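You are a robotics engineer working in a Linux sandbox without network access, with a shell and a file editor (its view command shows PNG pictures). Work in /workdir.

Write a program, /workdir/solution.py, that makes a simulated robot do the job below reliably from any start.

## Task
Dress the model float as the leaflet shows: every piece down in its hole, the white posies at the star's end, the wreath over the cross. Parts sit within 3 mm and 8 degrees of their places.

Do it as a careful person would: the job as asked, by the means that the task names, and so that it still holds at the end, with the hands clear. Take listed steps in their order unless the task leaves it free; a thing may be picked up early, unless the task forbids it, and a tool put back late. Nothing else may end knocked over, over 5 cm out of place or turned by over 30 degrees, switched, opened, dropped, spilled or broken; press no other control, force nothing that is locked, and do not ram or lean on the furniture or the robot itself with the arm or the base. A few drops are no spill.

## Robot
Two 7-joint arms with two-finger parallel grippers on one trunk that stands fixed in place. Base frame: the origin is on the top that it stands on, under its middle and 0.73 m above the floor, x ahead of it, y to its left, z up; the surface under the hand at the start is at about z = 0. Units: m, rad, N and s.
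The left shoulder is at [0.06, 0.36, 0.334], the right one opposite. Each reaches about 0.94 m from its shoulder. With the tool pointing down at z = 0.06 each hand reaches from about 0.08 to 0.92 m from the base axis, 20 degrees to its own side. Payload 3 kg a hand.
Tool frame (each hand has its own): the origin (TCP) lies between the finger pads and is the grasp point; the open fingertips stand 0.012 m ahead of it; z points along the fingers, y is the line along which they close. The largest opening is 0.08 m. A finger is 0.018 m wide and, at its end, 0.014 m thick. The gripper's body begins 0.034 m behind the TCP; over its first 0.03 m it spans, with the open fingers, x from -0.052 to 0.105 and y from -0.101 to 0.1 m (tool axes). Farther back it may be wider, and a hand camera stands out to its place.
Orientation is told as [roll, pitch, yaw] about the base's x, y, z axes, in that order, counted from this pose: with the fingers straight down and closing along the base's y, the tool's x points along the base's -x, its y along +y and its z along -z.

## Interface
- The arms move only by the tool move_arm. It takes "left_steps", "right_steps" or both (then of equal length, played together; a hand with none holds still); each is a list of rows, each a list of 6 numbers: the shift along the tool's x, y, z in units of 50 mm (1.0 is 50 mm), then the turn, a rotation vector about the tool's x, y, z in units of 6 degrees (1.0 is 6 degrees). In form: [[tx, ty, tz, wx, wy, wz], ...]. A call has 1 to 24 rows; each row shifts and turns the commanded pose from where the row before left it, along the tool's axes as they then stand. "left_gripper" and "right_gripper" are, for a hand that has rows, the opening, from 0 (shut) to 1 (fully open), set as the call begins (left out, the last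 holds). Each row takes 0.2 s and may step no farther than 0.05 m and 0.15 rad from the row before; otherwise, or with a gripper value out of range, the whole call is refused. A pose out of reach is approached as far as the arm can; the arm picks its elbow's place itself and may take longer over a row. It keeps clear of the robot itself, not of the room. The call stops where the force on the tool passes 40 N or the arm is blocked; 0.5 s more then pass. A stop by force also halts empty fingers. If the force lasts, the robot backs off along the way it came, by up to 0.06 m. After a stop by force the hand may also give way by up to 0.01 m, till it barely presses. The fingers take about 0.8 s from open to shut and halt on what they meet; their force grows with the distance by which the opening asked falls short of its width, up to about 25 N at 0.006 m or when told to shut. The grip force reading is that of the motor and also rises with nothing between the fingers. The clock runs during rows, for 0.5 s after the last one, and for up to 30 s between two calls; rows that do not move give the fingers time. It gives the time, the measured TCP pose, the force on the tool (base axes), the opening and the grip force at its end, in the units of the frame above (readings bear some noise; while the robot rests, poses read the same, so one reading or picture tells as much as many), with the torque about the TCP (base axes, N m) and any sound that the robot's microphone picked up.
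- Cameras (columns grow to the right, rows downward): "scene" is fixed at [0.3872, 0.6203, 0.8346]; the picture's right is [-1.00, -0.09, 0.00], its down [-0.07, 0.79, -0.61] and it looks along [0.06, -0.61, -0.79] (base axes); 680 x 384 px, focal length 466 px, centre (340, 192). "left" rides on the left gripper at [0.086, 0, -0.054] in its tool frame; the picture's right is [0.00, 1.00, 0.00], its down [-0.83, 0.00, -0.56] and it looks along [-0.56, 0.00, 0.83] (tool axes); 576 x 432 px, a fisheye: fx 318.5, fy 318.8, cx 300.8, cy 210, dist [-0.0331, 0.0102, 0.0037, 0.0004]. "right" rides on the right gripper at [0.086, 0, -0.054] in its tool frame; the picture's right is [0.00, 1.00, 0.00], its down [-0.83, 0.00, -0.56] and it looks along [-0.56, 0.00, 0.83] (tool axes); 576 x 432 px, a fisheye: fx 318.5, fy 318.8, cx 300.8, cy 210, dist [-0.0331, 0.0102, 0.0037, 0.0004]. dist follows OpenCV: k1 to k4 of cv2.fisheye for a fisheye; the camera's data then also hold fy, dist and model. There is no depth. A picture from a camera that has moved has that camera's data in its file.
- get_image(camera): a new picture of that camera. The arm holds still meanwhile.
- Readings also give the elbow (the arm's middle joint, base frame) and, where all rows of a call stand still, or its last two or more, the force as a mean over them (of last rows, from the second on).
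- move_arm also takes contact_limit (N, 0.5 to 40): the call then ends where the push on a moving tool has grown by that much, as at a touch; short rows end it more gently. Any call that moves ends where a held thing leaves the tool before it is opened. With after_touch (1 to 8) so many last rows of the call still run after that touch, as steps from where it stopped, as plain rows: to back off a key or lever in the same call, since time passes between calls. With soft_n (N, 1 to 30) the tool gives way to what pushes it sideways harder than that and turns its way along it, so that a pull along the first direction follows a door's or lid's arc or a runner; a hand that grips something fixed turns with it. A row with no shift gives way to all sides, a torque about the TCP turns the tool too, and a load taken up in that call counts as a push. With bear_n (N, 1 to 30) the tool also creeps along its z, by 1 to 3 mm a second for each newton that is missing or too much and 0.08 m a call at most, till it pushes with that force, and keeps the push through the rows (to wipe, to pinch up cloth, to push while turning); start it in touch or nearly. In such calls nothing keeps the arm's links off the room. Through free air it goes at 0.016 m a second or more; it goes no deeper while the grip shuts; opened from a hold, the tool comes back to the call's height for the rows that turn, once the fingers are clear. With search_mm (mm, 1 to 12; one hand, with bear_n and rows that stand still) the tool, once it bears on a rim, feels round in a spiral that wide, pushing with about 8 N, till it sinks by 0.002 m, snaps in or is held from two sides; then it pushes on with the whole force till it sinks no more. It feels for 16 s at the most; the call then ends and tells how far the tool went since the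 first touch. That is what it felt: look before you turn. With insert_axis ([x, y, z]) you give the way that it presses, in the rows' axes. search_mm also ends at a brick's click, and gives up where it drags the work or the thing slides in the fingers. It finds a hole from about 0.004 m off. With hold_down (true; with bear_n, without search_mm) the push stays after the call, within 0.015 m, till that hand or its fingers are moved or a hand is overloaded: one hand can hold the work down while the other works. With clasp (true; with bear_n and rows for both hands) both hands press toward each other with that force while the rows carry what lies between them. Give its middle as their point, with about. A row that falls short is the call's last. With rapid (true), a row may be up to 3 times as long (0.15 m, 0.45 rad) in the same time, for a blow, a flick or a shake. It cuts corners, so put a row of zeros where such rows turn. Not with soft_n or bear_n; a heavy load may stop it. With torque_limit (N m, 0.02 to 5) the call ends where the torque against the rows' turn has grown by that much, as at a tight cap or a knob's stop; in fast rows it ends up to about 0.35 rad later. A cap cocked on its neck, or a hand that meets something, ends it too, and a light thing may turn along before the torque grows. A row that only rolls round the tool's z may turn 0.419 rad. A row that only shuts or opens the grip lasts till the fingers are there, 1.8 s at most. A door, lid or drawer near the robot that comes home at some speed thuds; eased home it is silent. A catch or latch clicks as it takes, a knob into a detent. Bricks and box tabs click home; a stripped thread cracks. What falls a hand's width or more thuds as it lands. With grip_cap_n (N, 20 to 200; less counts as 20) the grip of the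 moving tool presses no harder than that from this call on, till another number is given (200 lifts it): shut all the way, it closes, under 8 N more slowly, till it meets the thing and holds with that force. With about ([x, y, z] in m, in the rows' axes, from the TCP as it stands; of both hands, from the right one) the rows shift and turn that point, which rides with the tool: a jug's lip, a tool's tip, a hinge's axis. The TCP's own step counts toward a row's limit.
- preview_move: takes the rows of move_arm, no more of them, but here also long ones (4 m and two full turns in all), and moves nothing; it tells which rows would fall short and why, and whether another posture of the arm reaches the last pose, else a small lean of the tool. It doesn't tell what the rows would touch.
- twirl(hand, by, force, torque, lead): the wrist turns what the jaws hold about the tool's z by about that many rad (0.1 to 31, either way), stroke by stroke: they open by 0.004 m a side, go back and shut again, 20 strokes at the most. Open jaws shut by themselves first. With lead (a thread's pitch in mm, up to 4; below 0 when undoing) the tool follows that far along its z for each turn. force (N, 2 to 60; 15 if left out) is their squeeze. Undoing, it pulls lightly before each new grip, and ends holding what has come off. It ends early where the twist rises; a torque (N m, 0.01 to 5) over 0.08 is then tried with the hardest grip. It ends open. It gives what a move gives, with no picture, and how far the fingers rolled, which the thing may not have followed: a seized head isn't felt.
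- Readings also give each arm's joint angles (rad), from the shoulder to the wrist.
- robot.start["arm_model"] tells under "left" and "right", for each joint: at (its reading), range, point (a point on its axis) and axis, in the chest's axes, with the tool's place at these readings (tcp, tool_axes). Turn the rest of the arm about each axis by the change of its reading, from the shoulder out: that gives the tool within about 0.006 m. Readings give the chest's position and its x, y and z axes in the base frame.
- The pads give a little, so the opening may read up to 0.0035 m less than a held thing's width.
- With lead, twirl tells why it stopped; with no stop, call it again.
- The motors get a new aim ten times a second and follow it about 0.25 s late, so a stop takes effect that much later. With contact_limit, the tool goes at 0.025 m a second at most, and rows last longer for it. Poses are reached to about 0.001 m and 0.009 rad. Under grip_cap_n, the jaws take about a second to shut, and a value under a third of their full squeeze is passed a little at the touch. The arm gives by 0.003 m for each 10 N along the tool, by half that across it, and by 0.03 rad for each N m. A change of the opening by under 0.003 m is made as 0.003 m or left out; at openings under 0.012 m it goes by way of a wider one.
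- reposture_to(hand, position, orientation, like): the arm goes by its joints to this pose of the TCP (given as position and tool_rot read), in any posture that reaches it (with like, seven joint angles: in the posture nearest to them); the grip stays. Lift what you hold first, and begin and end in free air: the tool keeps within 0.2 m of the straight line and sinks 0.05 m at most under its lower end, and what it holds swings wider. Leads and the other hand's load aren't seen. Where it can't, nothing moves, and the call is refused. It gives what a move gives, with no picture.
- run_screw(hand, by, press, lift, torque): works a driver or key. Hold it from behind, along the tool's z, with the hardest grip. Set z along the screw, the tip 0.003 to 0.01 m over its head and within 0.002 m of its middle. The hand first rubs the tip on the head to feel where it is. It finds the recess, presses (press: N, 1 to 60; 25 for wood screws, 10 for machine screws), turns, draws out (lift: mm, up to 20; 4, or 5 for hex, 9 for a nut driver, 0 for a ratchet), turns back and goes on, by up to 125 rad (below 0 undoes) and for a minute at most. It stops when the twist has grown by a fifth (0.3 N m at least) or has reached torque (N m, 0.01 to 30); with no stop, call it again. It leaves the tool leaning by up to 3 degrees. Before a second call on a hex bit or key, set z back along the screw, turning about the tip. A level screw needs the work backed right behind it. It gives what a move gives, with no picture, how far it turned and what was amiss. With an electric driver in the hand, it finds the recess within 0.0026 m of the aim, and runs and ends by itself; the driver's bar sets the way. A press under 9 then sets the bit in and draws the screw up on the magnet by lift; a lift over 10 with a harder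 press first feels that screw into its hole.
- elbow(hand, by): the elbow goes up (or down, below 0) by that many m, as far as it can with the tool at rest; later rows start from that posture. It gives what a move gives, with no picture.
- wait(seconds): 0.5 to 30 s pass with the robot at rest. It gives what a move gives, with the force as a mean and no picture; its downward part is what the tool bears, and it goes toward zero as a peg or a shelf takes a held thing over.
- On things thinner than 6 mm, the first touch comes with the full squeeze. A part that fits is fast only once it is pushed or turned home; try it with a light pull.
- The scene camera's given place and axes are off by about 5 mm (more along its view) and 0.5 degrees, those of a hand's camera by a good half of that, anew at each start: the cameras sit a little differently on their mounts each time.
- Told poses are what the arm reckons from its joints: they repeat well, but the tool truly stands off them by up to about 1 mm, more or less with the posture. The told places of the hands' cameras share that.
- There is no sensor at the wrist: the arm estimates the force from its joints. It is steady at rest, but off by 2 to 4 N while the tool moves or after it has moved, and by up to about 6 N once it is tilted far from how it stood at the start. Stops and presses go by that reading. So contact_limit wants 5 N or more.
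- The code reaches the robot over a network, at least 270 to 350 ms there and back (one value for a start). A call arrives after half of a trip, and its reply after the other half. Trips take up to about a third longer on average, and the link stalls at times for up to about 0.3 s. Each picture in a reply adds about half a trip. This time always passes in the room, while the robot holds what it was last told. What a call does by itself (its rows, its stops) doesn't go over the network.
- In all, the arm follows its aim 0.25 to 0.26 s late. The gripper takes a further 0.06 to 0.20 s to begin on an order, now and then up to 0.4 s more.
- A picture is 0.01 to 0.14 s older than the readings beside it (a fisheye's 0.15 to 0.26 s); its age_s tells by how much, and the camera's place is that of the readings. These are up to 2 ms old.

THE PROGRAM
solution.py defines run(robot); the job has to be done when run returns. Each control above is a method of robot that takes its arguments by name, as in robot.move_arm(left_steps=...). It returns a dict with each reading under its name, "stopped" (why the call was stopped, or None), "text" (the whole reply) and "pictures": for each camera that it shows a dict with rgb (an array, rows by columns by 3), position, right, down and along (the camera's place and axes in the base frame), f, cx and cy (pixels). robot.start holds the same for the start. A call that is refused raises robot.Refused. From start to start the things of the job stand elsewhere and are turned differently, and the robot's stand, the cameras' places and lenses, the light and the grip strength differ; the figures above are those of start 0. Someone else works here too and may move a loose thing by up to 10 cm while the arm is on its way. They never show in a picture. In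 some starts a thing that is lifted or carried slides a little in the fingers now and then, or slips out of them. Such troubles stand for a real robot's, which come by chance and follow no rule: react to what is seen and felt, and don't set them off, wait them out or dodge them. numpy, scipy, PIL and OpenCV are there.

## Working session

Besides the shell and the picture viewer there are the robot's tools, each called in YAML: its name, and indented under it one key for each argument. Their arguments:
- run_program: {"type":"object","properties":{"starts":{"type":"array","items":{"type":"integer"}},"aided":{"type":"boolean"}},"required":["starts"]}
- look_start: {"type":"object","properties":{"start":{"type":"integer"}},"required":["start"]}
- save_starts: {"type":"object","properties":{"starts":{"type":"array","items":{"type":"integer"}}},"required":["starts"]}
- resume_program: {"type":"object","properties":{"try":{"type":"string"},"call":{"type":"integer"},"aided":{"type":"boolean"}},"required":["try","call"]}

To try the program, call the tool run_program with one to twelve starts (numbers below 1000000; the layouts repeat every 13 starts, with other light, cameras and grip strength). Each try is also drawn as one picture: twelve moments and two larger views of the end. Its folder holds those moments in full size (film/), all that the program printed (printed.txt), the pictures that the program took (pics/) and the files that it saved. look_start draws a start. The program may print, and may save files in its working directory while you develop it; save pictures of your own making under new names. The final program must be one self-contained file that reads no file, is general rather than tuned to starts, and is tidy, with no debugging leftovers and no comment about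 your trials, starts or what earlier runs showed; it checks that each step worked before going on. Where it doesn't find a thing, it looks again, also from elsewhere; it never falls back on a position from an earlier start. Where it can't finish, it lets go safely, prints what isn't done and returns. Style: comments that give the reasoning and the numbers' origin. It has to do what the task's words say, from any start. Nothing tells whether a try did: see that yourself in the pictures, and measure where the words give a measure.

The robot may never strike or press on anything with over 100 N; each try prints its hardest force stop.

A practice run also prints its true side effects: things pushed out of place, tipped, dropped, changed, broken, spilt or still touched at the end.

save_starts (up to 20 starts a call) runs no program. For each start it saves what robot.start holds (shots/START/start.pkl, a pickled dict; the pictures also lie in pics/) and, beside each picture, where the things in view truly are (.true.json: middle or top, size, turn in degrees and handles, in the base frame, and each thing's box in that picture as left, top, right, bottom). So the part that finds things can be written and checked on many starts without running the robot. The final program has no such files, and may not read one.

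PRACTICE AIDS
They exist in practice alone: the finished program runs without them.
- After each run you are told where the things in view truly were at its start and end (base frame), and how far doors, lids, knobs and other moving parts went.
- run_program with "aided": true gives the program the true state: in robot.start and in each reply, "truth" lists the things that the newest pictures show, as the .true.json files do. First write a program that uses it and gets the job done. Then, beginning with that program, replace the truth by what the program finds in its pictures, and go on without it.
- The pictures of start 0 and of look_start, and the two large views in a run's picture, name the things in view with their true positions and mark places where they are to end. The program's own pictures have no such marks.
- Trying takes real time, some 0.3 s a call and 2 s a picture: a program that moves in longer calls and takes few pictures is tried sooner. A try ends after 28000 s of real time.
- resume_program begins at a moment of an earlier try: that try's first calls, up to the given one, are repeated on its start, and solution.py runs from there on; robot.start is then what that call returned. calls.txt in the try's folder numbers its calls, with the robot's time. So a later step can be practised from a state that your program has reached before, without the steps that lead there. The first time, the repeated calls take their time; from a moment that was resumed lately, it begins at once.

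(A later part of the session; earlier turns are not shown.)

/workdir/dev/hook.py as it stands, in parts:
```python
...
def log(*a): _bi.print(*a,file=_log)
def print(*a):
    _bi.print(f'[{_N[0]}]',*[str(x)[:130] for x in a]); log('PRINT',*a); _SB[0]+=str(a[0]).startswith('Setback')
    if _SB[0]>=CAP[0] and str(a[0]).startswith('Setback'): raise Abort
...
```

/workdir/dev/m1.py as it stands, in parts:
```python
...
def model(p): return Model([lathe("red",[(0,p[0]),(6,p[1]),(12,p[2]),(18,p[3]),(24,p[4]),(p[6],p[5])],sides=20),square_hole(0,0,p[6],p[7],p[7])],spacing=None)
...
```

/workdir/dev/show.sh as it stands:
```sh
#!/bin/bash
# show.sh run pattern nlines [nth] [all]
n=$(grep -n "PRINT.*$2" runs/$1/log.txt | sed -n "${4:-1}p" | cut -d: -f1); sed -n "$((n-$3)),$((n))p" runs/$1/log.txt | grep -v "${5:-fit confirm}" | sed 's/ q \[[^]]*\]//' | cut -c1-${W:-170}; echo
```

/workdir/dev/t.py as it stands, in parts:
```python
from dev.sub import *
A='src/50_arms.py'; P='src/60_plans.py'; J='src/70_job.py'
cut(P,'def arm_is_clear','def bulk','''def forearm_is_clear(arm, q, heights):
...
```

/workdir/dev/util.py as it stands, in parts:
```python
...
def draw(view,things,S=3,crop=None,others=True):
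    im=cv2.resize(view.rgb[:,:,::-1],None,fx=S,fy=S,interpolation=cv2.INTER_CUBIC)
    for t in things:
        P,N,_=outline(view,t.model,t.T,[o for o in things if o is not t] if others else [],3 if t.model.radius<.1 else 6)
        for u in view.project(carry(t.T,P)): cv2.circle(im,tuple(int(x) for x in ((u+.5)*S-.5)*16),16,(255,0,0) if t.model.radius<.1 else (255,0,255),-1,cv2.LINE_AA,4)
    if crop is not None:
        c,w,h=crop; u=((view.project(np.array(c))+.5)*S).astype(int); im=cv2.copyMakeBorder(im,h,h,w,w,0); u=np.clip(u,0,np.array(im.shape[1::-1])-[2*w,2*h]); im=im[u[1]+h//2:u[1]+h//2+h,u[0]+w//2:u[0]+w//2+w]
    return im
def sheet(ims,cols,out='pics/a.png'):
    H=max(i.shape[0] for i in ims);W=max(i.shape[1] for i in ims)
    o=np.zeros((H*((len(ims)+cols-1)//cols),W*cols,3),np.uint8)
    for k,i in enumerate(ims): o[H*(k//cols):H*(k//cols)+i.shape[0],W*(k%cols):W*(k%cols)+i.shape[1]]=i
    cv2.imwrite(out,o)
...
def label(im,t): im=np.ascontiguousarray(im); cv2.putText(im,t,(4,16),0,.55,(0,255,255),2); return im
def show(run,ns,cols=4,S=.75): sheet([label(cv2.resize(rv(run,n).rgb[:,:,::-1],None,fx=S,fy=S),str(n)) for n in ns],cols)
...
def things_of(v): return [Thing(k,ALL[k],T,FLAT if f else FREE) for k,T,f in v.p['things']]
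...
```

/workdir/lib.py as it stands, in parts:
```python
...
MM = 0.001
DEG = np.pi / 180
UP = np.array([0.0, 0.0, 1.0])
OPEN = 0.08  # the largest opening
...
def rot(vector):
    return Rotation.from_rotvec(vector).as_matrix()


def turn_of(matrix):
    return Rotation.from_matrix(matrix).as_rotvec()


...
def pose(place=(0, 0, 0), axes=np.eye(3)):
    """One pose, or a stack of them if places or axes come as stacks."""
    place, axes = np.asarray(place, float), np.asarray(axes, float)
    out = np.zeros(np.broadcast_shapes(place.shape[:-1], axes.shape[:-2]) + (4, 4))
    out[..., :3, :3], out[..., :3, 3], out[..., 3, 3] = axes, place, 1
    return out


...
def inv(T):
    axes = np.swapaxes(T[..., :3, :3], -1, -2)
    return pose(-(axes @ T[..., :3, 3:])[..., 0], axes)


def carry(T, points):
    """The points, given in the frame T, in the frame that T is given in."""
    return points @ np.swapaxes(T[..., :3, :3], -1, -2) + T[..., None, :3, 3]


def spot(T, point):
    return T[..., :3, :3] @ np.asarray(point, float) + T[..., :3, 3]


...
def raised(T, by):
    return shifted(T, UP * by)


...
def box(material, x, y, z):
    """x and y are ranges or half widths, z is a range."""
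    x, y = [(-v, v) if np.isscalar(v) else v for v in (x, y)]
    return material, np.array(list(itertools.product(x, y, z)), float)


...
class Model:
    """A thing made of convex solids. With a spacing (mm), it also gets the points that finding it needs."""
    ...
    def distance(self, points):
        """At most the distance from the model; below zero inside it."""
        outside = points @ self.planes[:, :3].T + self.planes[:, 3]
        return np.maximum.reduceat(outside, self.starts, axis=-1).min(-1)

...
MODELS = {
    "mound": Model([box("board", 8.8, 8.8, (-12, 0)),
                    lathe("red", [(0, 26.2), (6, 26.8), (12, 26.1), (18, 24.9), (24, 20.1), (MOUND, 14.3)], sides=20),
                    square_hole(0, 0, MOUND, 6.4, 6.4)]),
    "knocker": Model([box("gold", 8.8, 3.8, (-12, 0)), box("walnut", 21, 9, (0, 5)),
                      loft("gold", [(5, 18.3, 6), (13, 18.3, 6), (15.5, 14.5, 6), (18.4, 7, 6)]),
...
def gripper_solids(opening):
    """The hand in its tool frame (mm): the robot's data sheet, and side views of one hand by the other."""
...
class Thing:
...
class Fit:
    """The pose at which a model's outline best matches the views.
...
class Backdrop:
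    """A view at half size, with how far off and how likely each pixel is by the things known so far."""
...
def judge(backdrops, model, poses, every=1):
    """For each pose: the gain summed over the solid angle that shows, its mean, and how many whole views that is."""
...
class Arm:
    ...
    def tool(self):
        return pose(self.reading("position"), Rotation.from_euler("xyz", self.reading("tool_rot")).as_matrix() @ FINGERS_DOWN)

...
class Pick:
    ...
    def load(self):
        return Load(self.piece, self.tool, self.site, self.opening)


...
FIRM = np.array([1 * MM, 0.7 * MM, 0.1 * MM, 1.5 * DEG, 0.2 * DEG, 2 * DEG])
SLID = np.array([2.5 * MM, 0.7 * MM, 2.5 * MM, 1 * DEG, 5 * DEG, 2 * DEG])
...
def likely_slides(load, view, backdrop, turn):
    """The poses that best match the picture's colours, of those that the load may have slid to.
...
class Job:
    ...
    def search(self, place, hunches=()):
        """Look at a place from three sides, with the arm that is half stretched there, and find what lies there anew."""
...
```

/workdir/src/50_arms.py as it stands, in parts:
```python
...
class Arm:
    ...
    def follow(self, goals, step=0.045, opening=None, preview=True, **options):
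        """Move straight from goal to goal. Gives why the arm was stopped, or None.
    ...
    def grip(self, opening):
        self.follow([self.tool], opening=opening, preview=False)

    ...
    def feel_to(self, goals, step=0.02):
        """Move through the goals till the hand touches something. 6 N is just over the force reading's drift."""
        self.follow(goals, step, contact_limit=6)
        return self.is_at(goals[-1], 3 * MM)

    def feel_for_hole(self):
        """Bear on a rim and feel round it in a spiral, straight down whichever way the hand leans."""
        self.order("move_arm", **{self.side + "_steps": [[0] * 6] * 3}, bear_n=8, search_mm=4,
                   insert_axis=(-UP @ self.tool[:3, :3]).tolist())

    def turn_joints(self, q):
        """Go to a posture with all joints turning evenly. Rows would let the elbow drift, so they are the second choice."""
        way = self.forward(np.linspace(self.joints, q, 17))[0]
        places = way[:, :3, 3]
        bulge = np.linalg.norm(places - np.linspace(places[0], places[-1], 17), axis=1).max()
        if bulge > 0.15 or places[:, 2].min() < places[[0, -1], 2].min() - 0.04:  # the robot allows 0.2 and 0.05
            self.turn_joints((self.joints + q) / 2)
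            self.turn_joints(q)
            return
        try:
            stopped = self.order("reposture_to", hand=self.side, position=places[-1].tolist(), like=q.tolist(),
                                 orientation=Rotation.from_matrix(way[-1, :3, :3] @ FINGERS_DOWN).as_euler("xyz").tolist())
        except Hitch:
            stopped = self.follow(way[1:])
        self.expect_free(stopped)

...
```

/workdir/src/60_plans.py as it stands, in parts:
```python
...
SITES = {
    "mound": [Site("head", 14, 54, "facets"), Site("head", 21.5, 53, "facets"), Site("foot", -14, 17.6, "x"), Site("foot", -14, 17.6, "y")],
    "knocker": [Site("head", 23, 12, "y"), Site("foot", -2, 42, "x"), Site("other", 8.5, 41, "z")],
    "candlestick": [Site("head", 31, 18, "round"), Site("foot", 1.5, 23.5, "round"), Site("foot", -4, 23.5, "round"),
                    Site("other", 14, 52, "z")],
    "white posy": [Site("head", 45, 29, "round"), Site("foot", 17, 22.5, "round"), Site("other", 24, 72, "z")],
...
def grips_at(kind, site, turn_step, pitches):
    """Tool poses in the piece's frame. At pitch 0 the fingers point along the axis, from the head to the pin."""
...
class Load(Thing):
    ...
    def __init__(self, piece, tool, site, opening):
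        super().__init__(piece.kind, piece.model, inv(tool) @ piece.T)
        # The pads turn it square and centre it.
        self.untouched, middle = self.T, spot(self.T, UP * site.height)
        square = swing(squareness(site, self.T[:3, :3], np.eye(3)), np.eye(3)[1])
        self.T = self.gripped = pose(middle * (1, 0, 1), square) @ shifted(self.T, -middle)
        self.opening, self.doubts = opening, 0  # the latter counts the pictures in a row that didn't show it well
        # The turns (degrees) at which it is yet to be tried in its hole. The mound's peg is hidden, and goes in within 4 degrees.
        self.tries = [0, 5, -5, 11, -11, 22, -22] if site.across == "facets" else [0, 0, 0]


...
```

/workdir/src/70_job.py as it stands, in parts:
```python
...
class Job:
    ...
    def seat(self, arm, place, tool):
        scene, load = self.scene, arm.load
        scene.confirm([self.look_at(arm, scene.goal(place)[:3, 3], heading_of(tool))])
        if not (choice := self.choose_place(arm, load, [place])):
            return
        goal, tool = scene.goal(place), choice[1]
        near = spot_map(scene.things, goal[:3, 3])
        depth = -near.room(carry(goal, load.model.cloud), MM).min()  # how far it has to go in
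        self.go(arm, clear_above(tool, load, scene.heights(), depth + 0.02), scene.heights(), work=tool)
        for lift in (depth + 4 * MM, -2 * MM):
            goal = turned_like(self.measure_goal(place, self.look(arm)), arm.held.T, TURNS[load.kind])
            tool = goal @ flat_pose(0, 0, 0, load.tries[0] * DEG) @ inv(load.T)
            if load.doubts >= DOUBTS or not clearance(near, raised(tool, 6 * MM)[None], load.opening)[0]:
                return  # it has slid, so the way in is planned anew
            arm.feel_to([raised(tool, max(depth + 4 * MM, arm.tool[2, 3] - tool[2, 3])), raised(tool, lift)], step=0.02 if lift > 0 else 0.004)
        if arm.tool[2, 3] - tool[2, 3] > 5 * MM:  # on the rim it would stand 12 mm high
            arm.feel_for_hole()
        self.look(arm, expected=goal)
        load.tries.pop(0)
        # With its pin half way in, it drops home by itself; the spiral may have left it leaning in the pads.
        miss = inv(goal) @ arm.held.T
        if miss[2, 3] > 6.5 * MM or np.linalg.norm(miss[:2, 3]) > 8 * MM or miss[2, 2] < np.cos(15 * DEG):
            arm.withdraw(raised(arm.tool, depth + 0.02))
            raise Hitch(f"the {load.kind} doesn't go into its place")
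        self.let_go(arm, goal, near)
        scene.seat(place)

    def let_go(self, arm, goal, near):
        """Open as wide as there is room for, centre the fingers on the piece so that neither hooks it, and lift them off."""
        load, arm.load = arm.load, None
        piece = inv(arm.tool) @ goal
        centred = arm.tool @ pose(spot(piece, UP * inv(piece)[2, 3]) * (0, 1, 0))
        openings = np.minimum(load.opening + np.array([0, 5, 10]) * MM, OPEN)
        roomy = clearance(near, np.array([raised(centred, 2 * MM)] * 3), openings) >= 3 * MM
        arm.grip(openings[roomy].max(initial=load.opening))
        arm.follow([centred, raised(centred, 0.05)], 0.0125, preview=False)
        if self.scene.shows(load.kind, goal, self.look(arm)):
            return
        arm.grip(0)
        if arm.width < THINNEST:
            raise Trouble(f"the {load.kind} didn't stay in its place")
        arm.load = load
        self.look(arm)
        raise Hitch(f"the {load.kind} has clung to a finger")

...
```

```bash
cd /workdir && export OMP_NUM_THREADS=1 OPENBLAS_NUM_THREADS=1 && cat > /tmp/v5.py <<'E'
from dev.util import *
import sys
TAB=load('dev/scene0.pkl')[0]; ims=[]
for n in map(int,sys.argv[2:]):
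    v=rv(sys.argv[1],n); kind,T,G=v.p['load']; model=MODELS[kind]; things=things_of(v); tool=v.tool
    c=spot(tool@T,model.centre); others=[o for o in things if np.linalg.norm(o.centre-c)<o.model.radius+model.radius]
    b=[Backdrop(v,TAB,things)]; L=Thing(kind,model,T); L.gripped=G
    firm=Fit(model,tool@G,[v],FIRM,tool,others,spreads=(5,2.5,1.5))
    gs=likely_slides(L,v,b,25*DEG)+likely_slides(L,v,b,75*DEG)+[tool@pose((0,0,0),rot((0,t*DEG,0)))@G for t in(-15,15,0)]
    fits=[Fit(model,P,[v],SLID,tool,others,spreads=(6,4,2.5,1.5)) for P in gs]
    col=lambda f:judge(b,model,f.T[None])[0][0]
    print(n,'firm %.2f c%.3f'%(firm.support,col(firm)),' | '.join('%.2f c%.3f a%.0f'%(f.support,col(f),turn_of((inv(tool)@f.T@inv(G))[:3,:3])[1]/DEG) for f in sorted(fits,key=lambda f:-f.support)[:5]))
    for f in (firm,max(fits,key=lambda f:f.support)): ims.append(label(draw(v,[Thing(kind,model,f.T)],S=1.5,crop=(tool[:3,3],360,330)),f'{n} {f.support:.2f}'))
sheet(ims,4)
E
python /tmp/v5.py 021_start73 33 34 35 36 40 44; grep -B12 -A2 'v033' runs/021_start73/log.txt | grep -v confirm | sed 's/ q \[[^]]*\]//' | cut -c1-150
```

```text
33 firm 0.49 c0.361 0.61 c0.271 a7 | 0.58 c0.304 a7 | 0.57 c0.273 a12 | 0.57 c0.311 a8 | 0.57 c0.298 a10
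34 firm 0.44 c0.365 0.54 c0.304 a18 | 0.54 c0.244 a8 | 0.52 c0.474 a58 | 0.52 c0.465 a59 | 0.52 c0.479 a58
35 firm 0.41 c0.376 0.55 c0.310 a14 | 0.55 c0.299 a6 | 0.55 c0.302 a6 | 0.53 c0.306 a4 | 0.52 c0.503 a56
36 firm 0.42 c0.363 0.53 c0.330 a5 | 0.53 c0.323 a15 | 0.52 c0.342 a5 | 0.52 c0.336 a5 | 0.52 c0.337 a5
40 firm 0.44 c0.421 0.52 c0.365 a7 | 0.49 c0.384 a4 | 0.49 c0.299 a19 | 0.49 c0.324 a15 | 0.46 c0.352 a2
44 firm 0.40 c0.438 0.52 c0.403 a9 | 0.52 c0.405 a9 | 0.52 c0.422 a9 | 0.52 c0.406 a9 | 0.52 c0.421 a9
      fit measure lantern n176 s0.71 w0.71 d[ 0.6  1.7 -0. ] r[ 0.  -0.   0.9] 
      fit measure mound n140 s0.59 w0.52 d[ 0.1  0.4 -0. ] r[ 0.  -0.  -0.4] 
  chose <mound [ 59. 169.  21.] right head14 m9.0 tilt0 op61 sk0 ptilt0> 1.2s
    [95] t196 r move n5 grip=0.76 [ 58.8 168.1  81.4] F [-1. -1.  2.] w61.0   
    [96] look right v032
      fit measure lantern n321 s0.69 w0.69 d[0.3 0.3 0. ] r[ 0.  -0.  -0.5] 
      fit measure mound n181 s0.53 w0.45 d[ 0.1 -0.4  0. ] r[ 0.  -0.   2.9] 
    [98] t200 r move n4 cont=6 [ 59.  169.1  26.1] F [-1. -1.  2.] w61.0   
    [99] t201 r move n1 grip=0.0 [ 59.1 169.   26.2] F [-1. -1.  3.] w54.6   
    [100] t203 r move n6 [ 59.4 168.7  55.5] F [-1. -0.  1.] w54.6   
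    [101] look right v033
      fit find_load mound n222 s0.49 w0.45 d[-2.8  2.8  0.1] r[ 0.6 -0.7  0.2] 
      load mound [ 0.  -0.  14.2] [ 0.01  0.   -1.  ] doubts 0
```

View /workdir/pics/a.png

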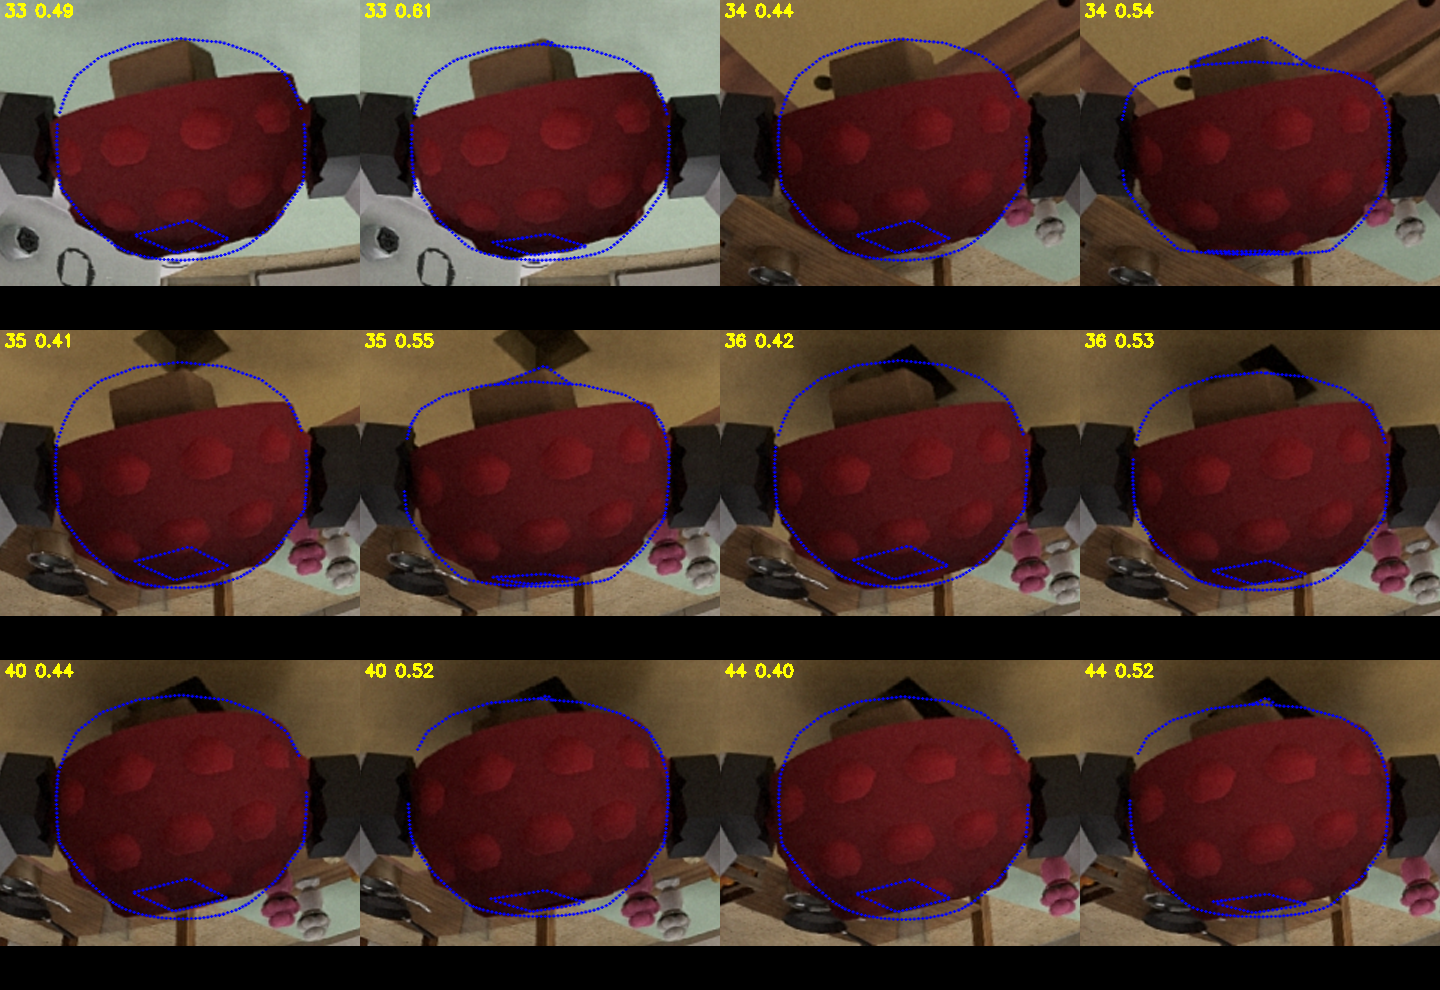

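```bash
cd /workdir && n=$(grep -n "> take <cross" runs/021_start74/log.txt | head -1 | cut -d: -f1); m=$(grep -n "PRINT.*cross didn" runs/021_start74/log.txt | cut -d: -f1); sed -n "$n,$((m))p" runs/021_start74/log.txt | grep -v 'fit confirm' | sed 's/ q \[[^]]*\]//; s/stopped in row . (right hand)//' | cut -c1-135 | tail -84; sed -n "$m,\$p" runs/021_start74/log.txt | grep -E 'scene float|^> (take|seat|hand|lay)' | cut -c1-200
```

```text
    [854] t1504 r repo n0 [ 521.5 -263.5  220. ] F [ 0. -0.  0.] w28.9   
    [856] t1506 r move n1 grip=1.0 [ 522.3 -262.8  190.3] F [-0.  0.  0.] w79.9   
    [857] look right v220
      fit measure cross n376 s0.58 w0.55 d[-2.7 -1.9 -0. ] r[ 0.  -0.   0.6] 
  chose <cross [ 529. -256.   76.] right head110 m9.0 tilt0 op20 sk0 ptilt0> 0.6s
    [859] t1510 r move n4 grip=0.25 [ 528.8 -256.2  184.9] F [-2.  0. -1.] w20.5   
    [860] look right v221
      fit measure cross n423 s0.56 w0.53 d[-0.4 -0.3 -0. ] r[ 0. -0.  0.] 
    [862] t1514 r move n4 cont=6 [ 528.9 -255.8  128.7] F [0. 1. 0.] w20.5   
    [863] t1516 r move n1 grip=0.0 [ 528.9 -255.8  128.9] F [0. 1. 0.] w11.9   
    [864] t1518 r move n6 [ 528.9 -255.3  158.7] F [-0. -0. -1.] w11.9   
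    [865] look right v222
      fit find_load cross n505 s0.62 w0.55 d[ 0.7  0.6 -0. ] r[ 0.  -0.1  0. ] 
      load cross [ -1.2  -0.2 108.9] [ 0.  0. -1.] doubts 0
> seat right cross@[0. 0.] 
    [867] t1524 r move n15 [389.8 -52.6 334.9] F [-1. -2.  1.] w11.9   
    [868] look right v223
      fit find_load cross n506 s0.56 w0.55 d[ 0.4  0.6 -0.1] r[ 0.  -0.   0.1] 
      load cross [ -1.   -0.1 108.9] [ 0.  0. -1.] doubts 0
    [870] t1529 r move n5 [416.7  -5.7 279.5] F [-1.  1. -1.] w11.9   
    [871] look right v224
      fit find_load cross n504 s0.60 w0.58 d[ 0.5  0.8 -0. ] r[ 0.  -0.1  0.1] 
      load cross [ -1.2  -0.1 108.9] [ 0.  0. -1.] doubts 0
      fit measure_goal mound n96 s0.75 w0.72 d[ 0.5 -0.2 -0. ] r[-0.2  0.3  0.3] 
    [873] t1533 r move n2 cont=6 [417.9  -5.3 264. ] F [ 1.  0. -2.] w11.9   
    [874] look right v225
      fit find_load cross n505 s0.59 w0.57 d[ 0.5  0.7 -0. ] r[ 0.  -0.   0.1] 
      load cross [ -1.1  -0.1 108.9] [ 0.  0. -1.] doubts 0
      fit measure_goal mound n94 s0.74 w0.72 d[ 0.5 -0.2 -0. ] r[ 0.1 -0.  -0.3] 
    [876] t1536 r move n9 cont=6 [416.8  -5.6 259.6] F [-1.  0.  1.] w11.9 : TOUCH  
    [877] t1554 r move n3 bear=8 sear=4 [416.7  -4.9 258.3] F [-1. -1.  9.] w11.9  ] 
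    [878] look right v226
      fit find_load cross n513 s0.51 w0.36 d[-0.1 -1.1  0. ] r[-0.2 -0.2  0.5] 
      load cross [  0.9  -0.7 108.9] [-0.    0.01 -1.  ] doubts 0
    [879] t1558 r move n8 [416.1  -3.7 297.1] F [1. 0. 1.] w11.9   
PRINT Setback: the cross doesn't go into its place.
> seat right cross@[0. 0.] 
    [881] t1561 r move n6 [391.4 -53.  334.9] F [-1.  1. -1.] w11.9   
    [882] look right v227
      fit find_load cross n512 s0.50 w0.35 d[-0.2 -1.   0.2] r[-0.1 -0.1  0.3] 
      load cross [  0.9  -0.5 108.9] [-0.  0. -1.] doubts 0
    [884] t1565 r move n5 [417.6  -3.1 280.1] F [0. 0. 1.] w11.9   
    [885] look right v228
      fit find_load cross n510 s0.52 w0.40 d[-0.3 -0.7  0. ] r[-0.   0.1  0.7] 
      load cross [  0.6   0.1 108.9] [-0. -0. -1.] doubts 0
      fit measure_goal mound n95 s0.68 w0.67 d[ 0.3 -0.1 -0. ] r[ 0.1 -0.4  0.6] 
    [887] t1569 r move n2 cont=6 [417.   -4.6 263.1] F [-2.  0.  0.] w11.9   
    [888] look right v229
      fit find_load cross n512 s0.52 w0.37 d[-0.4 -0.8  0. ] r[-0.   0.1  0.5] 
      load cross [  0.8   0.1 108.9] [-0. -0. -1.] doubts 0
      fit measure_goal mound n93 s0.67 w0.61 d[ 0.4 -0.3 -0. ] r[0.2 0.2 0.4] 
    [890] t1573 r move n9 cont=6 [418.7  -4.3 258.3] F [-0.  1.  0.] w11.9 : TOUCH  
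    [891] t1588 r move n3 bear=8 sear=4 [414.4  -9.6 225.7] F [ 1. -0.  2.] w11.9 : it sank and bears again, or is held from two sides 
    [892] look right v230
      fit find_load cross n490 s0.35 w0.28 d[-0.3 -1.9  0.1] r[-0.4 -0.6 -2. ] 
      load cross [ 19.7   0.1 105.3] [-0.19 -0.   -0.98] doubts 0
    [893] t1592 r move n8 [414.4  -9.6 267.2] F [-1.  0.  1.] w11.9   
PRINT Setback: the cross doesn't go into its place.
> seat right cross@[0. 0.] 
    [895] t1595 r move n7 [393.1 -49.6 329.9] F [-1.  0.  2.] w11.9   
    [896] look right v231
      fit find_load cross n594 s0.58 w0.56 d[ 0.  0. -0.] r[-0.   0.   0.1] 
      load cross [ 19.6   0.1 105.3] [-0.19 -0.   -0.98] doubts 0
    [898] t1600 r move n7 [416.9  -4.7 277.5] F [ 1.  0. -2.] w11.9   
    [899] look right v232
      fit find_load cross n597 s0.60 w0.57 d[0.1 0.  0. ] r[-0. -0.  0.] 
      load cross [ 19.6   0.1 105.3] [-0.19 -0.   -0.98] doubts 0
      fit measure_goal mound n104 s0.75 w0.72 d[ 0.7  0.5 -0. ] r[-0.2  0.2 -0.2] 
    [901] t1604 r move n2 cont=6 [418.7  -4.7 261.5] F [ 2.  0. -1.] w11.9   
    [902] look right v233
      fit find_load cross n599 s0.59 w0.56 d[0.1 0.  0. ] r[-0.  -0.  -0.1] 
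      load cross [ 19.6   0.1 105.3] [-0.19 -0.   -0.98] doubts 0
      fit measure_goal mound n102 s0.71 w0.67 d[ 1.   0.9 -0. ] r[0.  0.  0.3] 
    [904] t1609 r move n9 cont=6 [416.7  -4.6 235.8] F [ 1. -0.  0.] w11.9   
    [905] look right v234
      fit find_load cross n566 s0.58 w0.56 d[0.1 0.  0. ] r[ 0.  -0.  -0.1] 
      load cross [ 19.6   0.1 105.3] [-0.19 -0.   -0.98] doubts 0
> let_go right  
    [906] t1612 r move n1 grip=0.38 [416.8  -4.7 234.7] F [ 1.  0. -0.] w28.1   
    [907] t1614 r move n6 [418.   -5.4 286.1] F [ 0. -1.  1.] w28.1   
    [908] look right v235
      fit shows cross n499 s0.28 w0.24 d[0.6 0.2 0. ] r[0.1 0.2 0.9] 
    [909] t1616 r move n1 grip=0.0 [417.9  -5.4 285.6] F [-1. -2.  0.] w0.0   
PRINT Setback: the cross didn't stay in its place.
  scene float [417.  -4.] -28.1 boards 2 seated 19 missing {} odd [] cpu 9
> take <wreath [356. 205.  27.] right head14 m9.0 tilt10 op47 sk0 ptilt0> 
> seat right wreath@[0. 0.] 
```

```bash
cd /workdir && export OMP_NUM_THREADS=1 OPENBLAS_NUM_THREADS=1 && cat > /tmp/v6.py <<'E'
from dev.util import *
import sys
ims=[]
for a in sys.argv[1:]:
    run,n=a.split(':'); n=int(n); v=rv(run,n); things=things_of(v); M=next(t for t in things if t.kind=='mound')
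    ts=[M]
    try: nx=rv(run,n+1).p['load'] if v.p['load'] else None
    except: nx=None
    L=nx or v.p['load']
    if L: ts.append(Thing(L[0],MODELS[L[0]],v.tool@L[1]))
    ims.append(label(draw(v,ts,S=5,crop=(spot(M.T,(0,0,.035)),360,400)),a[8:]))
sheet(ims,4)
E
grep -n '"cross"' -A8 src/20_models.py | head -40; grep -n '"mound"' -A8 src/20_models.py | head -24; python /tmp/v6.py 021_start74:224 021_start74:225 021_start74:226 021_start74:229 021_start74:230 021_start74:233 021_start74:234 021_start74:235
```

```text
214:    "cross": Model([box("walnut", 6, 6, (-14, 112)), box("walnut", 49, 6, (80, 92)),
215-                    loft("gold", [(111, 6.5, 6.5), (118, 6.5, 6.5), (126, 2, 2)])]
216-                   + [box("gold", (s * 49, s * 54), 6.5, (79.5, 92.5)) for s in (-1, 1)]
217-                   + [box("white", (s * 28, s * 40), 7, (80, 93)) for s in (-1, 1)]
218-                   + [box("white", (s * 28, s * 40.5), (t * 6, t * 7), (35, 80)) for s, t in four(1, 1)]),
219-    "wreath": Model([lathe("yellow", [(0, 15.3), (14, 15.3)]), lathe("yellow", [(3, 15), (5.5, 19.2), (8.5, 19.2), (11, 15)]),
220-                     round_hole(0, 0, 0, 9.4), round_hole(0, 0, 14, 9.4)]),
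221-}
222-
223:TURNS = {kind: {"mound": 4, "knocker": 2, "cross": 2}.get(kind, 0) for kind in MODELS}  # like turns in a circle; 0: round
198:    "mound": Model([box("board", 8.8, 8.8, (-12, 0)),
199-                    lathe("red", [(0, 26.2), (6, 26.8), (12, 26.1), (18, 24.9), (24, 20.1), (MOUND, 14.3)], sides=20),
200-                    square_hole(0, 0, MOUND, 6.4, 6.4)]),
201-    "knocker": Model([box("gold", 8.8, 3.8, (-12, 0)), box("walnut", 21, 9, (0, 5)),
202-                      loft("gold", [(5, 18.3, 6), (13, 18.3, 6), (15.5, 14.5, 6), (18.4, 7, 6)]),
203-                      loft("gold", [(18.4, 7, 6), (25, 6.5, 6), (28, 3.5, 6)])]),
204-    "candlestick": Model([lathe("gold", PIN), lathe("gold", [(0, 11.6), (4, 11.6), (9, 4.5)]),
205-                          lathe("gold", [(9, 4.5), (12, 7.4), (18, 4)]),
206-                          lathe("gold", [(18, 4), (23.4, 9.3), (40, 9.3)]), round_hole(0, 0, 40, 7.1)]),
--
223:TURNS = {kind: {"mound": 4, "knocker": 2, "cross": 2}.get(kind, 0) for kind in MODELS}  # like turns in a circle; 0: round
```

View /workdir/pics/a.png

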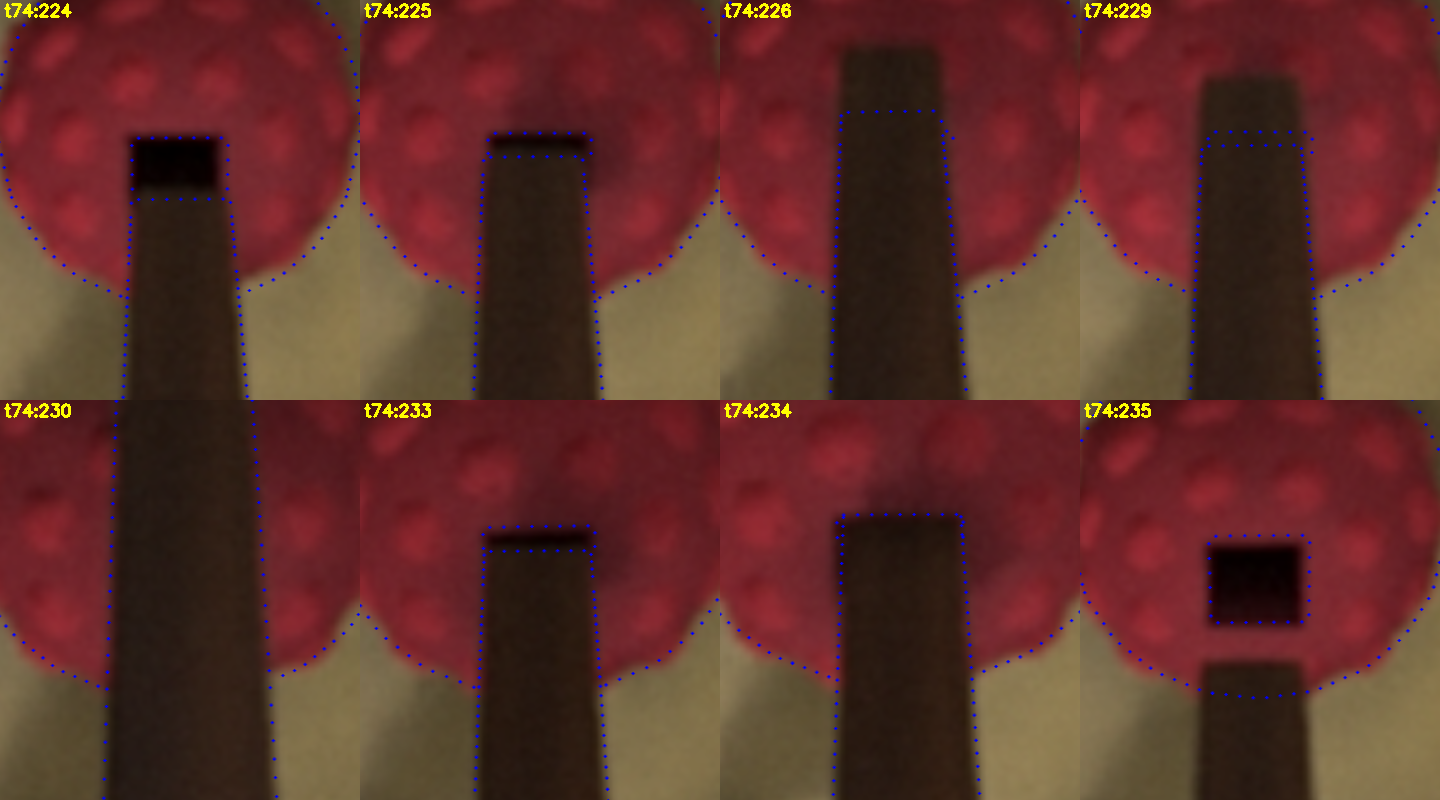

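```bash
cd /workdir && export OMP_NUM_THREADS=1 && python - <<'E'
from dev.util import *
show('021_start74',[225,230,234,235,236,237],3,.85)
E
grep -A14 '\[909\]' runs/021_start74/log.txt | sed 's/ q \[[^]]*\]//' | cut -c1-150
```

```text
    [909] t1616 r move n1 grip=0.0 [417.9  -5.4 285.6] F [-1. -2.  0.] w0.0   
PRINT Setback: the cross didn't stay in its place.
> survey
    [911] t1618 r move n1 [417.5  -5.5 316.6] F [ 1.  0. -0.] w0.0   
    [912] t1620 r repo n0 [ 391.3 -514.8  387.2] F [-2. -1.  0.] w0.0   
    [913] t1623 l repo n0 [310.3 300.9 303. ] F [ 0.  3. -1.] w79.7   
    [914] look left v236
    [915] t1626 l repo n0 [476.5  50.9 303.2] F [-1.  4. -2.] w79.7   
    [916] look left v237
    [917] t1629 l repo n0 [461.3 -26.4 303. ] F [-1.  2. -0.] w79.7   
    [918] look left v238
    [919] t1632 l repo n0 [408.3  37.6 303.1] F [ 0. -0.  1.] w79.7   
    [920] look left v239
    [921] t1635 l repo n0 [156.3 114.5 303. ] F [-1. -0. -1.] w79.7   
    [922] look left v240
```

View /workdir/pics/a.png

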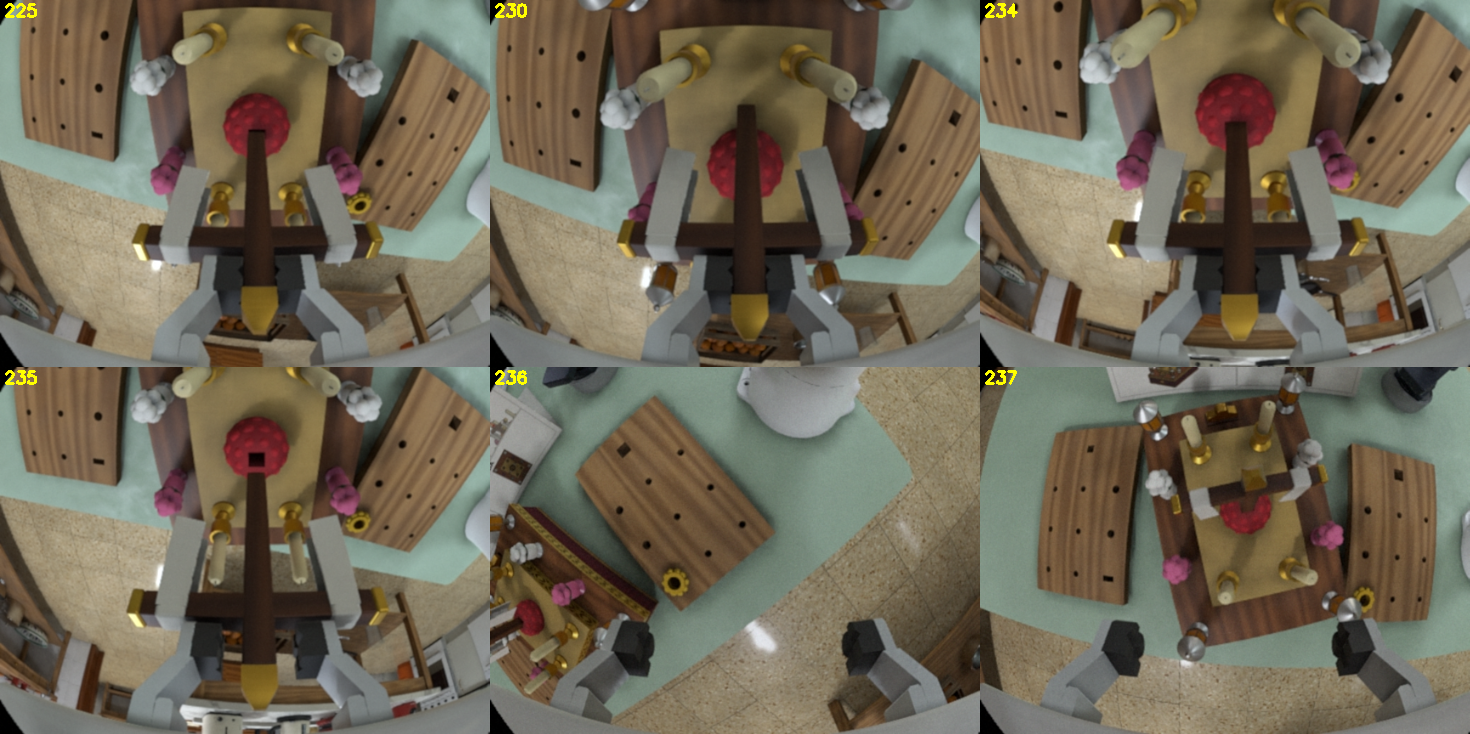

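```bash
cd /workdir && export OMP_NUM_THREADS=1 && cat > dev/foot.py <<'E'
from dev.util import *
import re
FOOT=Model([box("walnut",6,6,(-14,30))])
for f in sorted(glob.glob('runs/019_start*/log.txt')+glob.glob('runs/02*_start*/log.txt')):
    txt=open(f).read(); run=f.split('/')[1]
    for m in re.finditer(r'> seat \w+ cross.*?(?=\n> |\nPRINT)',txt,re.S):
        s=m[0]; looks=[int(x) for x in re.findall(r'look \w+ v(\d+)',s)]; out=[]
        if len(looks)<4: continue
        for n in looks[:3]:
            v=rv(run,n); L=rv(run,n+1).p['load']; T=v.tool@L[1]
            ft=Fit(FOOT,T,[v],np.array([1e-6]*3+[1*DEG,2*DEG,1e-6]),v.tool,[],spreads=(6,3,1.5))
            d=(inv(v.tool)@ft.T-L[1])@(0,0,-.014,1)*1e3; out.append('%5.1f %5.1f s%.2f'%(d[0],d[1],ft.support))
        sp=re.search(r't(\d+) . move n9 cont=6 \[([^\]]*)\].*\n.*t(\d+) . move n3 bear=8 sear=4 \[([^\]]*)\]',s)
        print(run[9:],looks[2],' | '.join(out),'SPIRAL %ds %s'%(int(sp[3])-int(sp[1]),(np.array(sp[4].split(),float)-np.array(sp[2].split(),float)).round(1)) if sp else 'spiral?' if 'bear' in s else '','FAIL' if txt[m.end():].startswith('\nPRINT Set') else '')
E
python -m dev.foot
```

```text
52 200   0.6   0.0 s0.64 |   1.5   0.0 s0.65 |   1.3   0.1 s0.56  
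53 214   0.4   0.0 s0.65 |   0.9  -0.0 s0.66 |   2.4  -0.2 s0.65 SPIRAL 17s [ 0.4  0.3 -1.6] FAIL
53 218   0.2  -0.1 s0.66 |   0.9  -0.1 s0.66 |   2.7  -0.3 s0.65  
54 213   0.4   0.1 s0.68 |   1.2   0.0 s0.64 |   1.6   0.0 s0.63  
55 234   0.4  -0.0 s0.68 |   0.6   0.0 s0.71 |   0.5   0.0 s0.69  
56 225   0.3   0.0 s0.64 |   1.1   0.0 s0.68 |   2.3   0.0 s0.65  
57 202   0.6   0.0 s0.69 |   1.0   0.0 s0.72 |   2.6  -0.0 s0.69  
58 216   0.6   0.0 s0.68 |   1.0  -0.0 s0.68 |   0.8  -0.1 s0.66  
59 188   0.9   0.0 s0.66 |   1.2   0.0 s0.66 |   3.0   0.1 s0.65 SPIRAL 18s [ 0.5  0.4 -1.1] FAIL
59 192   0.2  -0.0 s0.69 |   0.5  -0.0 s0.68 |   2.0   0.2 s0.65  
60 209   0.5  -0.0 s0.68 |   1.0  -0.0 s0.70 |   2.7  -0.1 s0.66  
61 311   1.0  -0.1 s0.71 |   1.3  -0.0 s0.74 |   2.7   0.1 s0.72  
62 257   0.3   0.1 s0.66 |   1.0   0.0 s0.64 |   2.8   0.1 s0.66  
63 228   0.4   0.0 s0.68 |   0.9   0.0 s0.74 |   2.2   0.1 s0.71  
64 263   0.2   0.0 s0.68 |   0.7   0.0 s0.69 |   2.3   0.0 s0.65  
67 235   0.2  -0.0 s0.71 |   0.5   0.0 s0.72 |   2.2   0.2 s0.66  
71 243   0.3   0.0 s0.67 |   1.1  -0.0 s0.66 |   2.5   0.1 s0.65  
73 212  -0.0   0.0 s0.68 |   0.3   0.1 s0.69 |   2.6  -0.0 s0.71  
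74 225   0.3  -0.0 s0.63 |   1.3  -0.0 s0.66 |   3.1   0.2 s0.63 SPIRAL 18s [-0.1  0.7 -1.3] FAIL
74 229   9.2  -0.0 s0.65 |   5.0  -0.2 s0.56 |   9.3  -0.2 s0.63 SPIRAL 15s [ -4.3  -5.3 -32.6] FAIL
74 233   0.1  -0.0 s0.70 |   0.7  -0.0 s0.68 |   2.6   0.1 s0.65  
75 250   0.4   0.0 s0.66 |   1.1   0.0 s0.67 |   2.5   0.1 s0.62  
77 237   0.3  -0.0 s0.63 |   0.8  -0.0 s0.69 |   2.3  -0.1 s0.67  
```

```bash
cd /workdir && export OMP_NUM_THREADS=1 && python - <<'E'
from dev.sub import *
sub('src/50_arms.py','''    def turn_joints(self, q):''','''    def tap_for_hole(self, seated):
        """Lift off a rim and come down beside the aim, on one side after the other. A peg's chamfer takes in 1.5 mm."""
        for turn in np.array([180, 0, 120, 240, 60, 300]) * DEG:
            aim = seated @ pose(1.5 * MM * np.array([np.cos(turn), np.sin(turn), 0]))
            self.feel_to([raised(self.tool, 6 * MM), raised(aim, self.tool[2, 3] - aim[2, 3] + 6 * MM)])
            self.feel_to([raised(aim, -2 * MM)], step=0.004)
            if self.tool[2, 3] - seated[2, 3] < 5 * MM:
                return

    def turn_joints(self, q):''')
sub('src/50_arms.py','''            self.feel_to([raised(self.tool, 6 * MM), raised(aim, self.tool[2, 3] - aim[2, 3] + 6 * MM)])
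''','''            self.follow([raised(self.tool, 6 * MM), raised(aim, self.tool[2, 3] - aim[2, 3] + 6 * MM)], 0.004, preview=False)
''')
f='src/70_job.py'
sub(f,'''            arm.feel_for_hole()
''','''            if load.kind == "cross":  # it is so long that a spiral would tip it in the pads and leave its foot where it is
                arm.tap_for_hole(tool)
            else:
                arm.feel_for_hole()
''')
sub(f,'''        arm.grip(openings[roomy].max(initial=load.opening))
''','''        own = carry(inv(centred) @ goal, load.model.cloud)  # too wide, the fingers would hold the cross by its drapes
        roomy &= [Model(gripper_solids(opening), spacing=None).distance(own).min() > 2 * MM for opening in openings]
        arm.grip(openings[roomy].max(initial=load.opening))
''')
sub('src/60_plans.py','''if site.across == "facets" else [0, 0, 0]''','''if site.across == "facets" else [0, 0, 0]''')
E
./build.sh; python - <<'E'
from dev.util import *
for kind in MODELS:
    s=SITES[kind][0]; T=grips_at(kind,s,90,[0])[0]; own=carry(inv(T),MODELS[kind].cloud)
    print(kind,[round(Model(gripper_solids(min(s.opening+o*MM,OPEN)),spacing=None).distance(own).min()*1e3,1) for o in(0,5,10)],[round(Model(gripper_solids(min(s.opening+o*MM,OPEN)),spacing=None).distance(own-UP*.0035).min()*1e3,1) for o in(0,5,10)])
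E
dev/show.sh 021_start74 "met something" 16; dev/show.sh 021_start71 "didn't close" 8; dev/show.sh 021_start75 "knocker isn" 4
```

```text
mound [np.float64(3.7), np.float64(6.2), np.float64(8.7)] [np.float64(3.7), np.float64(6.2), np.float64(8.7)]
knocker [np.float64(3.5), np.float64(6.0), np.float64(6.0)] [np.float64(2.5), np.float64(3.0), np.float64(5.5)]
candlestick [np.float64(3.1), np.float64(5.6), np.float64(8.1)] [np.float64(3.1), np.float64(5.6), np.float64(8.1)]
white posy [np.float64(3.9), np.float64(6.4), np.float64(8.9)] [np.float64(3.9), np.float64(6.4), np.float64(8.9)]
pink posy [np.float64(3.9), np.float64(6.4), np.float64(8.9)] [np.float64(3.9), np.float64(6.4), np.float64(8.9)]
lantern [np.float64(3.2), np.float64(5.0), np.float64(5.0)] [np.float64(1.5), np.float64(1.5), np.float64(1.5)]
taper [np.float64(3.4), np.float64(5.9), np.float64(8.4)] [np.float64(3.4), np.float64(5.9), np.float64(8.4)]
cross [np.float64(3.5), np.float64(4.5), np.float64(4.5)] [np.float64(2.0), np.float64(1.5), np.float64(1.0)]
wreath [np.float64(4.1), np.float64(6.6), np.float64(9.1)] [np.float64(4.1), np.float64(6.6), np.float64(9.1)]
    [604] t1088 r repo n0 [ 545.6 -210.9  335.4] F [-2. -1.  1.] w44.8   
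    [605] t1091 r repo n0 [ 392.1 -514.7  387.3] F [ 0.  1. -0.] w44.8   
    [606] t1093 r repo n0 [ 458.5 -140.4  297.5] F [-0.  0.  0.] w44.8   
    [607] t1095 r repo n0 [104.4 163.3 219.6] F [-1.  1. -1.] w44.8   
    [609] t1097 r move n3 grip=1.0 [104.3 163.1 118.4] F [-0.  1.  1.] w79.7   
    [610] look right v156
      fit measure lantern n196 s0.51 w0.51 d[ 2.1  1.9 -0. ] r[ 0.  -0.   1.2] 
  chose <lantern [ 63. 166.  13.] right head50 m4.5 tilt2 op35 sk0 ptilt88> 4.5s
    [611] t1105 r repo n0 [ 49.6 150.5  73.5] F [ 0. -1.  3.] w79.7   
    [613] t1107 r move n1 grip=0.44 [ 48.6 150.   72.2] F [-0.  4.  1.] w35.6   
    [614] look right v157
      fit measure lantern n271 s0.37 w0.37 d[-0.3  0.2 -0. ] r[ 0.  -0.  -0.5] 
    [616] t1110 r move n4 cont=6 [ 47.8 150.1  58.2] F [ 0.  1. -0.] w35.6 stopped in row 2 (right hand): TOUCH  
    [617] t1111 r move n2 [ 48.5 150.   68.4] F [-1.  0.  0.] w35.6   
PRINT Setback: the hand met something on its way to the lantern.

      fit measure taper n184 s0.56 w0.57 d[-0.   0.1  0. ] r[-0.  -0.  -3.3] 
      fit measure taper n104 s0.67 w0.70 d[ 0. -0.  0.] r[-0.  -0.   1.1] 
      fit measure lantern n534 s0.64 w0.60 d[-0.1  0.1  0.2] r[ 0.5 -0.3  1. ] 
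      fit measure white posy n582 s0.51 w0.50 d[ 0.   0.2 -0.6] r[-2.8  1.1 -1. ] 
    [98] t201 r move n4 cont=6 [303.6  71.1  40. ] F [1. 1. 1.] w29.5   
    [99] t202 r move n1 grip=0.0 [303.9  70.7  39.9] F [1. 1. 2.] w27.6   
    [100] t204 r move n1 grip=0.36 [303.9  70.7  39.8] F [0. 1. 1.] w29.5   
    [101] t206 r move n5 [298.8  76.4  63.7] F [1. 0. 0.] w29.5   
PRINT Setback: the fingers didn't close on the white posy as they should.

      fit measure white posy n326 s0.67 w0.66 d[0.3 0.  0. ] r[ 0.  -0.  -0.5] 
      fit measure candlestick n234 s0.67 w0.65 d[ 0.4  0.1 -0. ] r[-0.  -0.  -0.2] 
      fit measure knocker n156 s0.08 w0.13 d[0.9 3.  0. ] r[  0.    0.  -23.1] 
PRINT Setback: the knocker isn't where it was.
```

```bash
cd /workdir && export OMP_NUM_THREADS=1 OPENBLAS_NUM_THREADS=1 && python -m dev.carry /tmp/c2.pkl 5 10 8 | grep -v handover | cut -c1-150; python -m dev.carry2 /tmp/c2.pkl
```

```text
start 5
   RESCUE Pick knocker [547. -67.   9.] r foot-2 m2.0 tilt21 pitch118 
   hover failed r foot-2 m2.0 tilt21 pitch118 [547. -66.   9.]
Setback: seen from near by, the knocker can't be got at.
   RESCUE Pick knocker [547. -66.   9.] r foot-2 m2.0 tilt21 pitch118 
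The float is dressed.
5 robot t 1031 calls 359 repostures 91 cpu 106
start 10
   MOVED pink posy [ 530. -440.    0.] tilt 85
   MOVED lantern [ 50. 173.   0.] tilt 88
   GAP 0.010 right [ 42. 167. 127.]
The float is dressed.
10 robot t 1153 calls 392 repostures 115 cpu 116
start 8
The float is dressed.
8 robot t 997 calls 337 repostures 87 cpu 103
take           len 1.8 mean z 0.052  <15cm 0.39  <7cm 0.03 risk 0.01
hand_over      len 5.0 mean z 0.213  <15cm 0.82  <7cm 0.26 risk 0.69
seat-look      len 26.6 mean z 0.207  <15cm 3.70  <7cm 0.08 risk 2.96
seat           len 6.1 mean z 0.170  <15cm 0.86  <7cm 0.04 risk 0.48
lay_down-look  len 0.4 mean z 0.162  <15cm 0.00  <7cm 0.00 risk 0.02
lay_down       len 0.1 mean z 0.072  <15cm 0.00  <7cm 0.00 risk 0.00
total [40.08  5.77  0.41  4.16]
```

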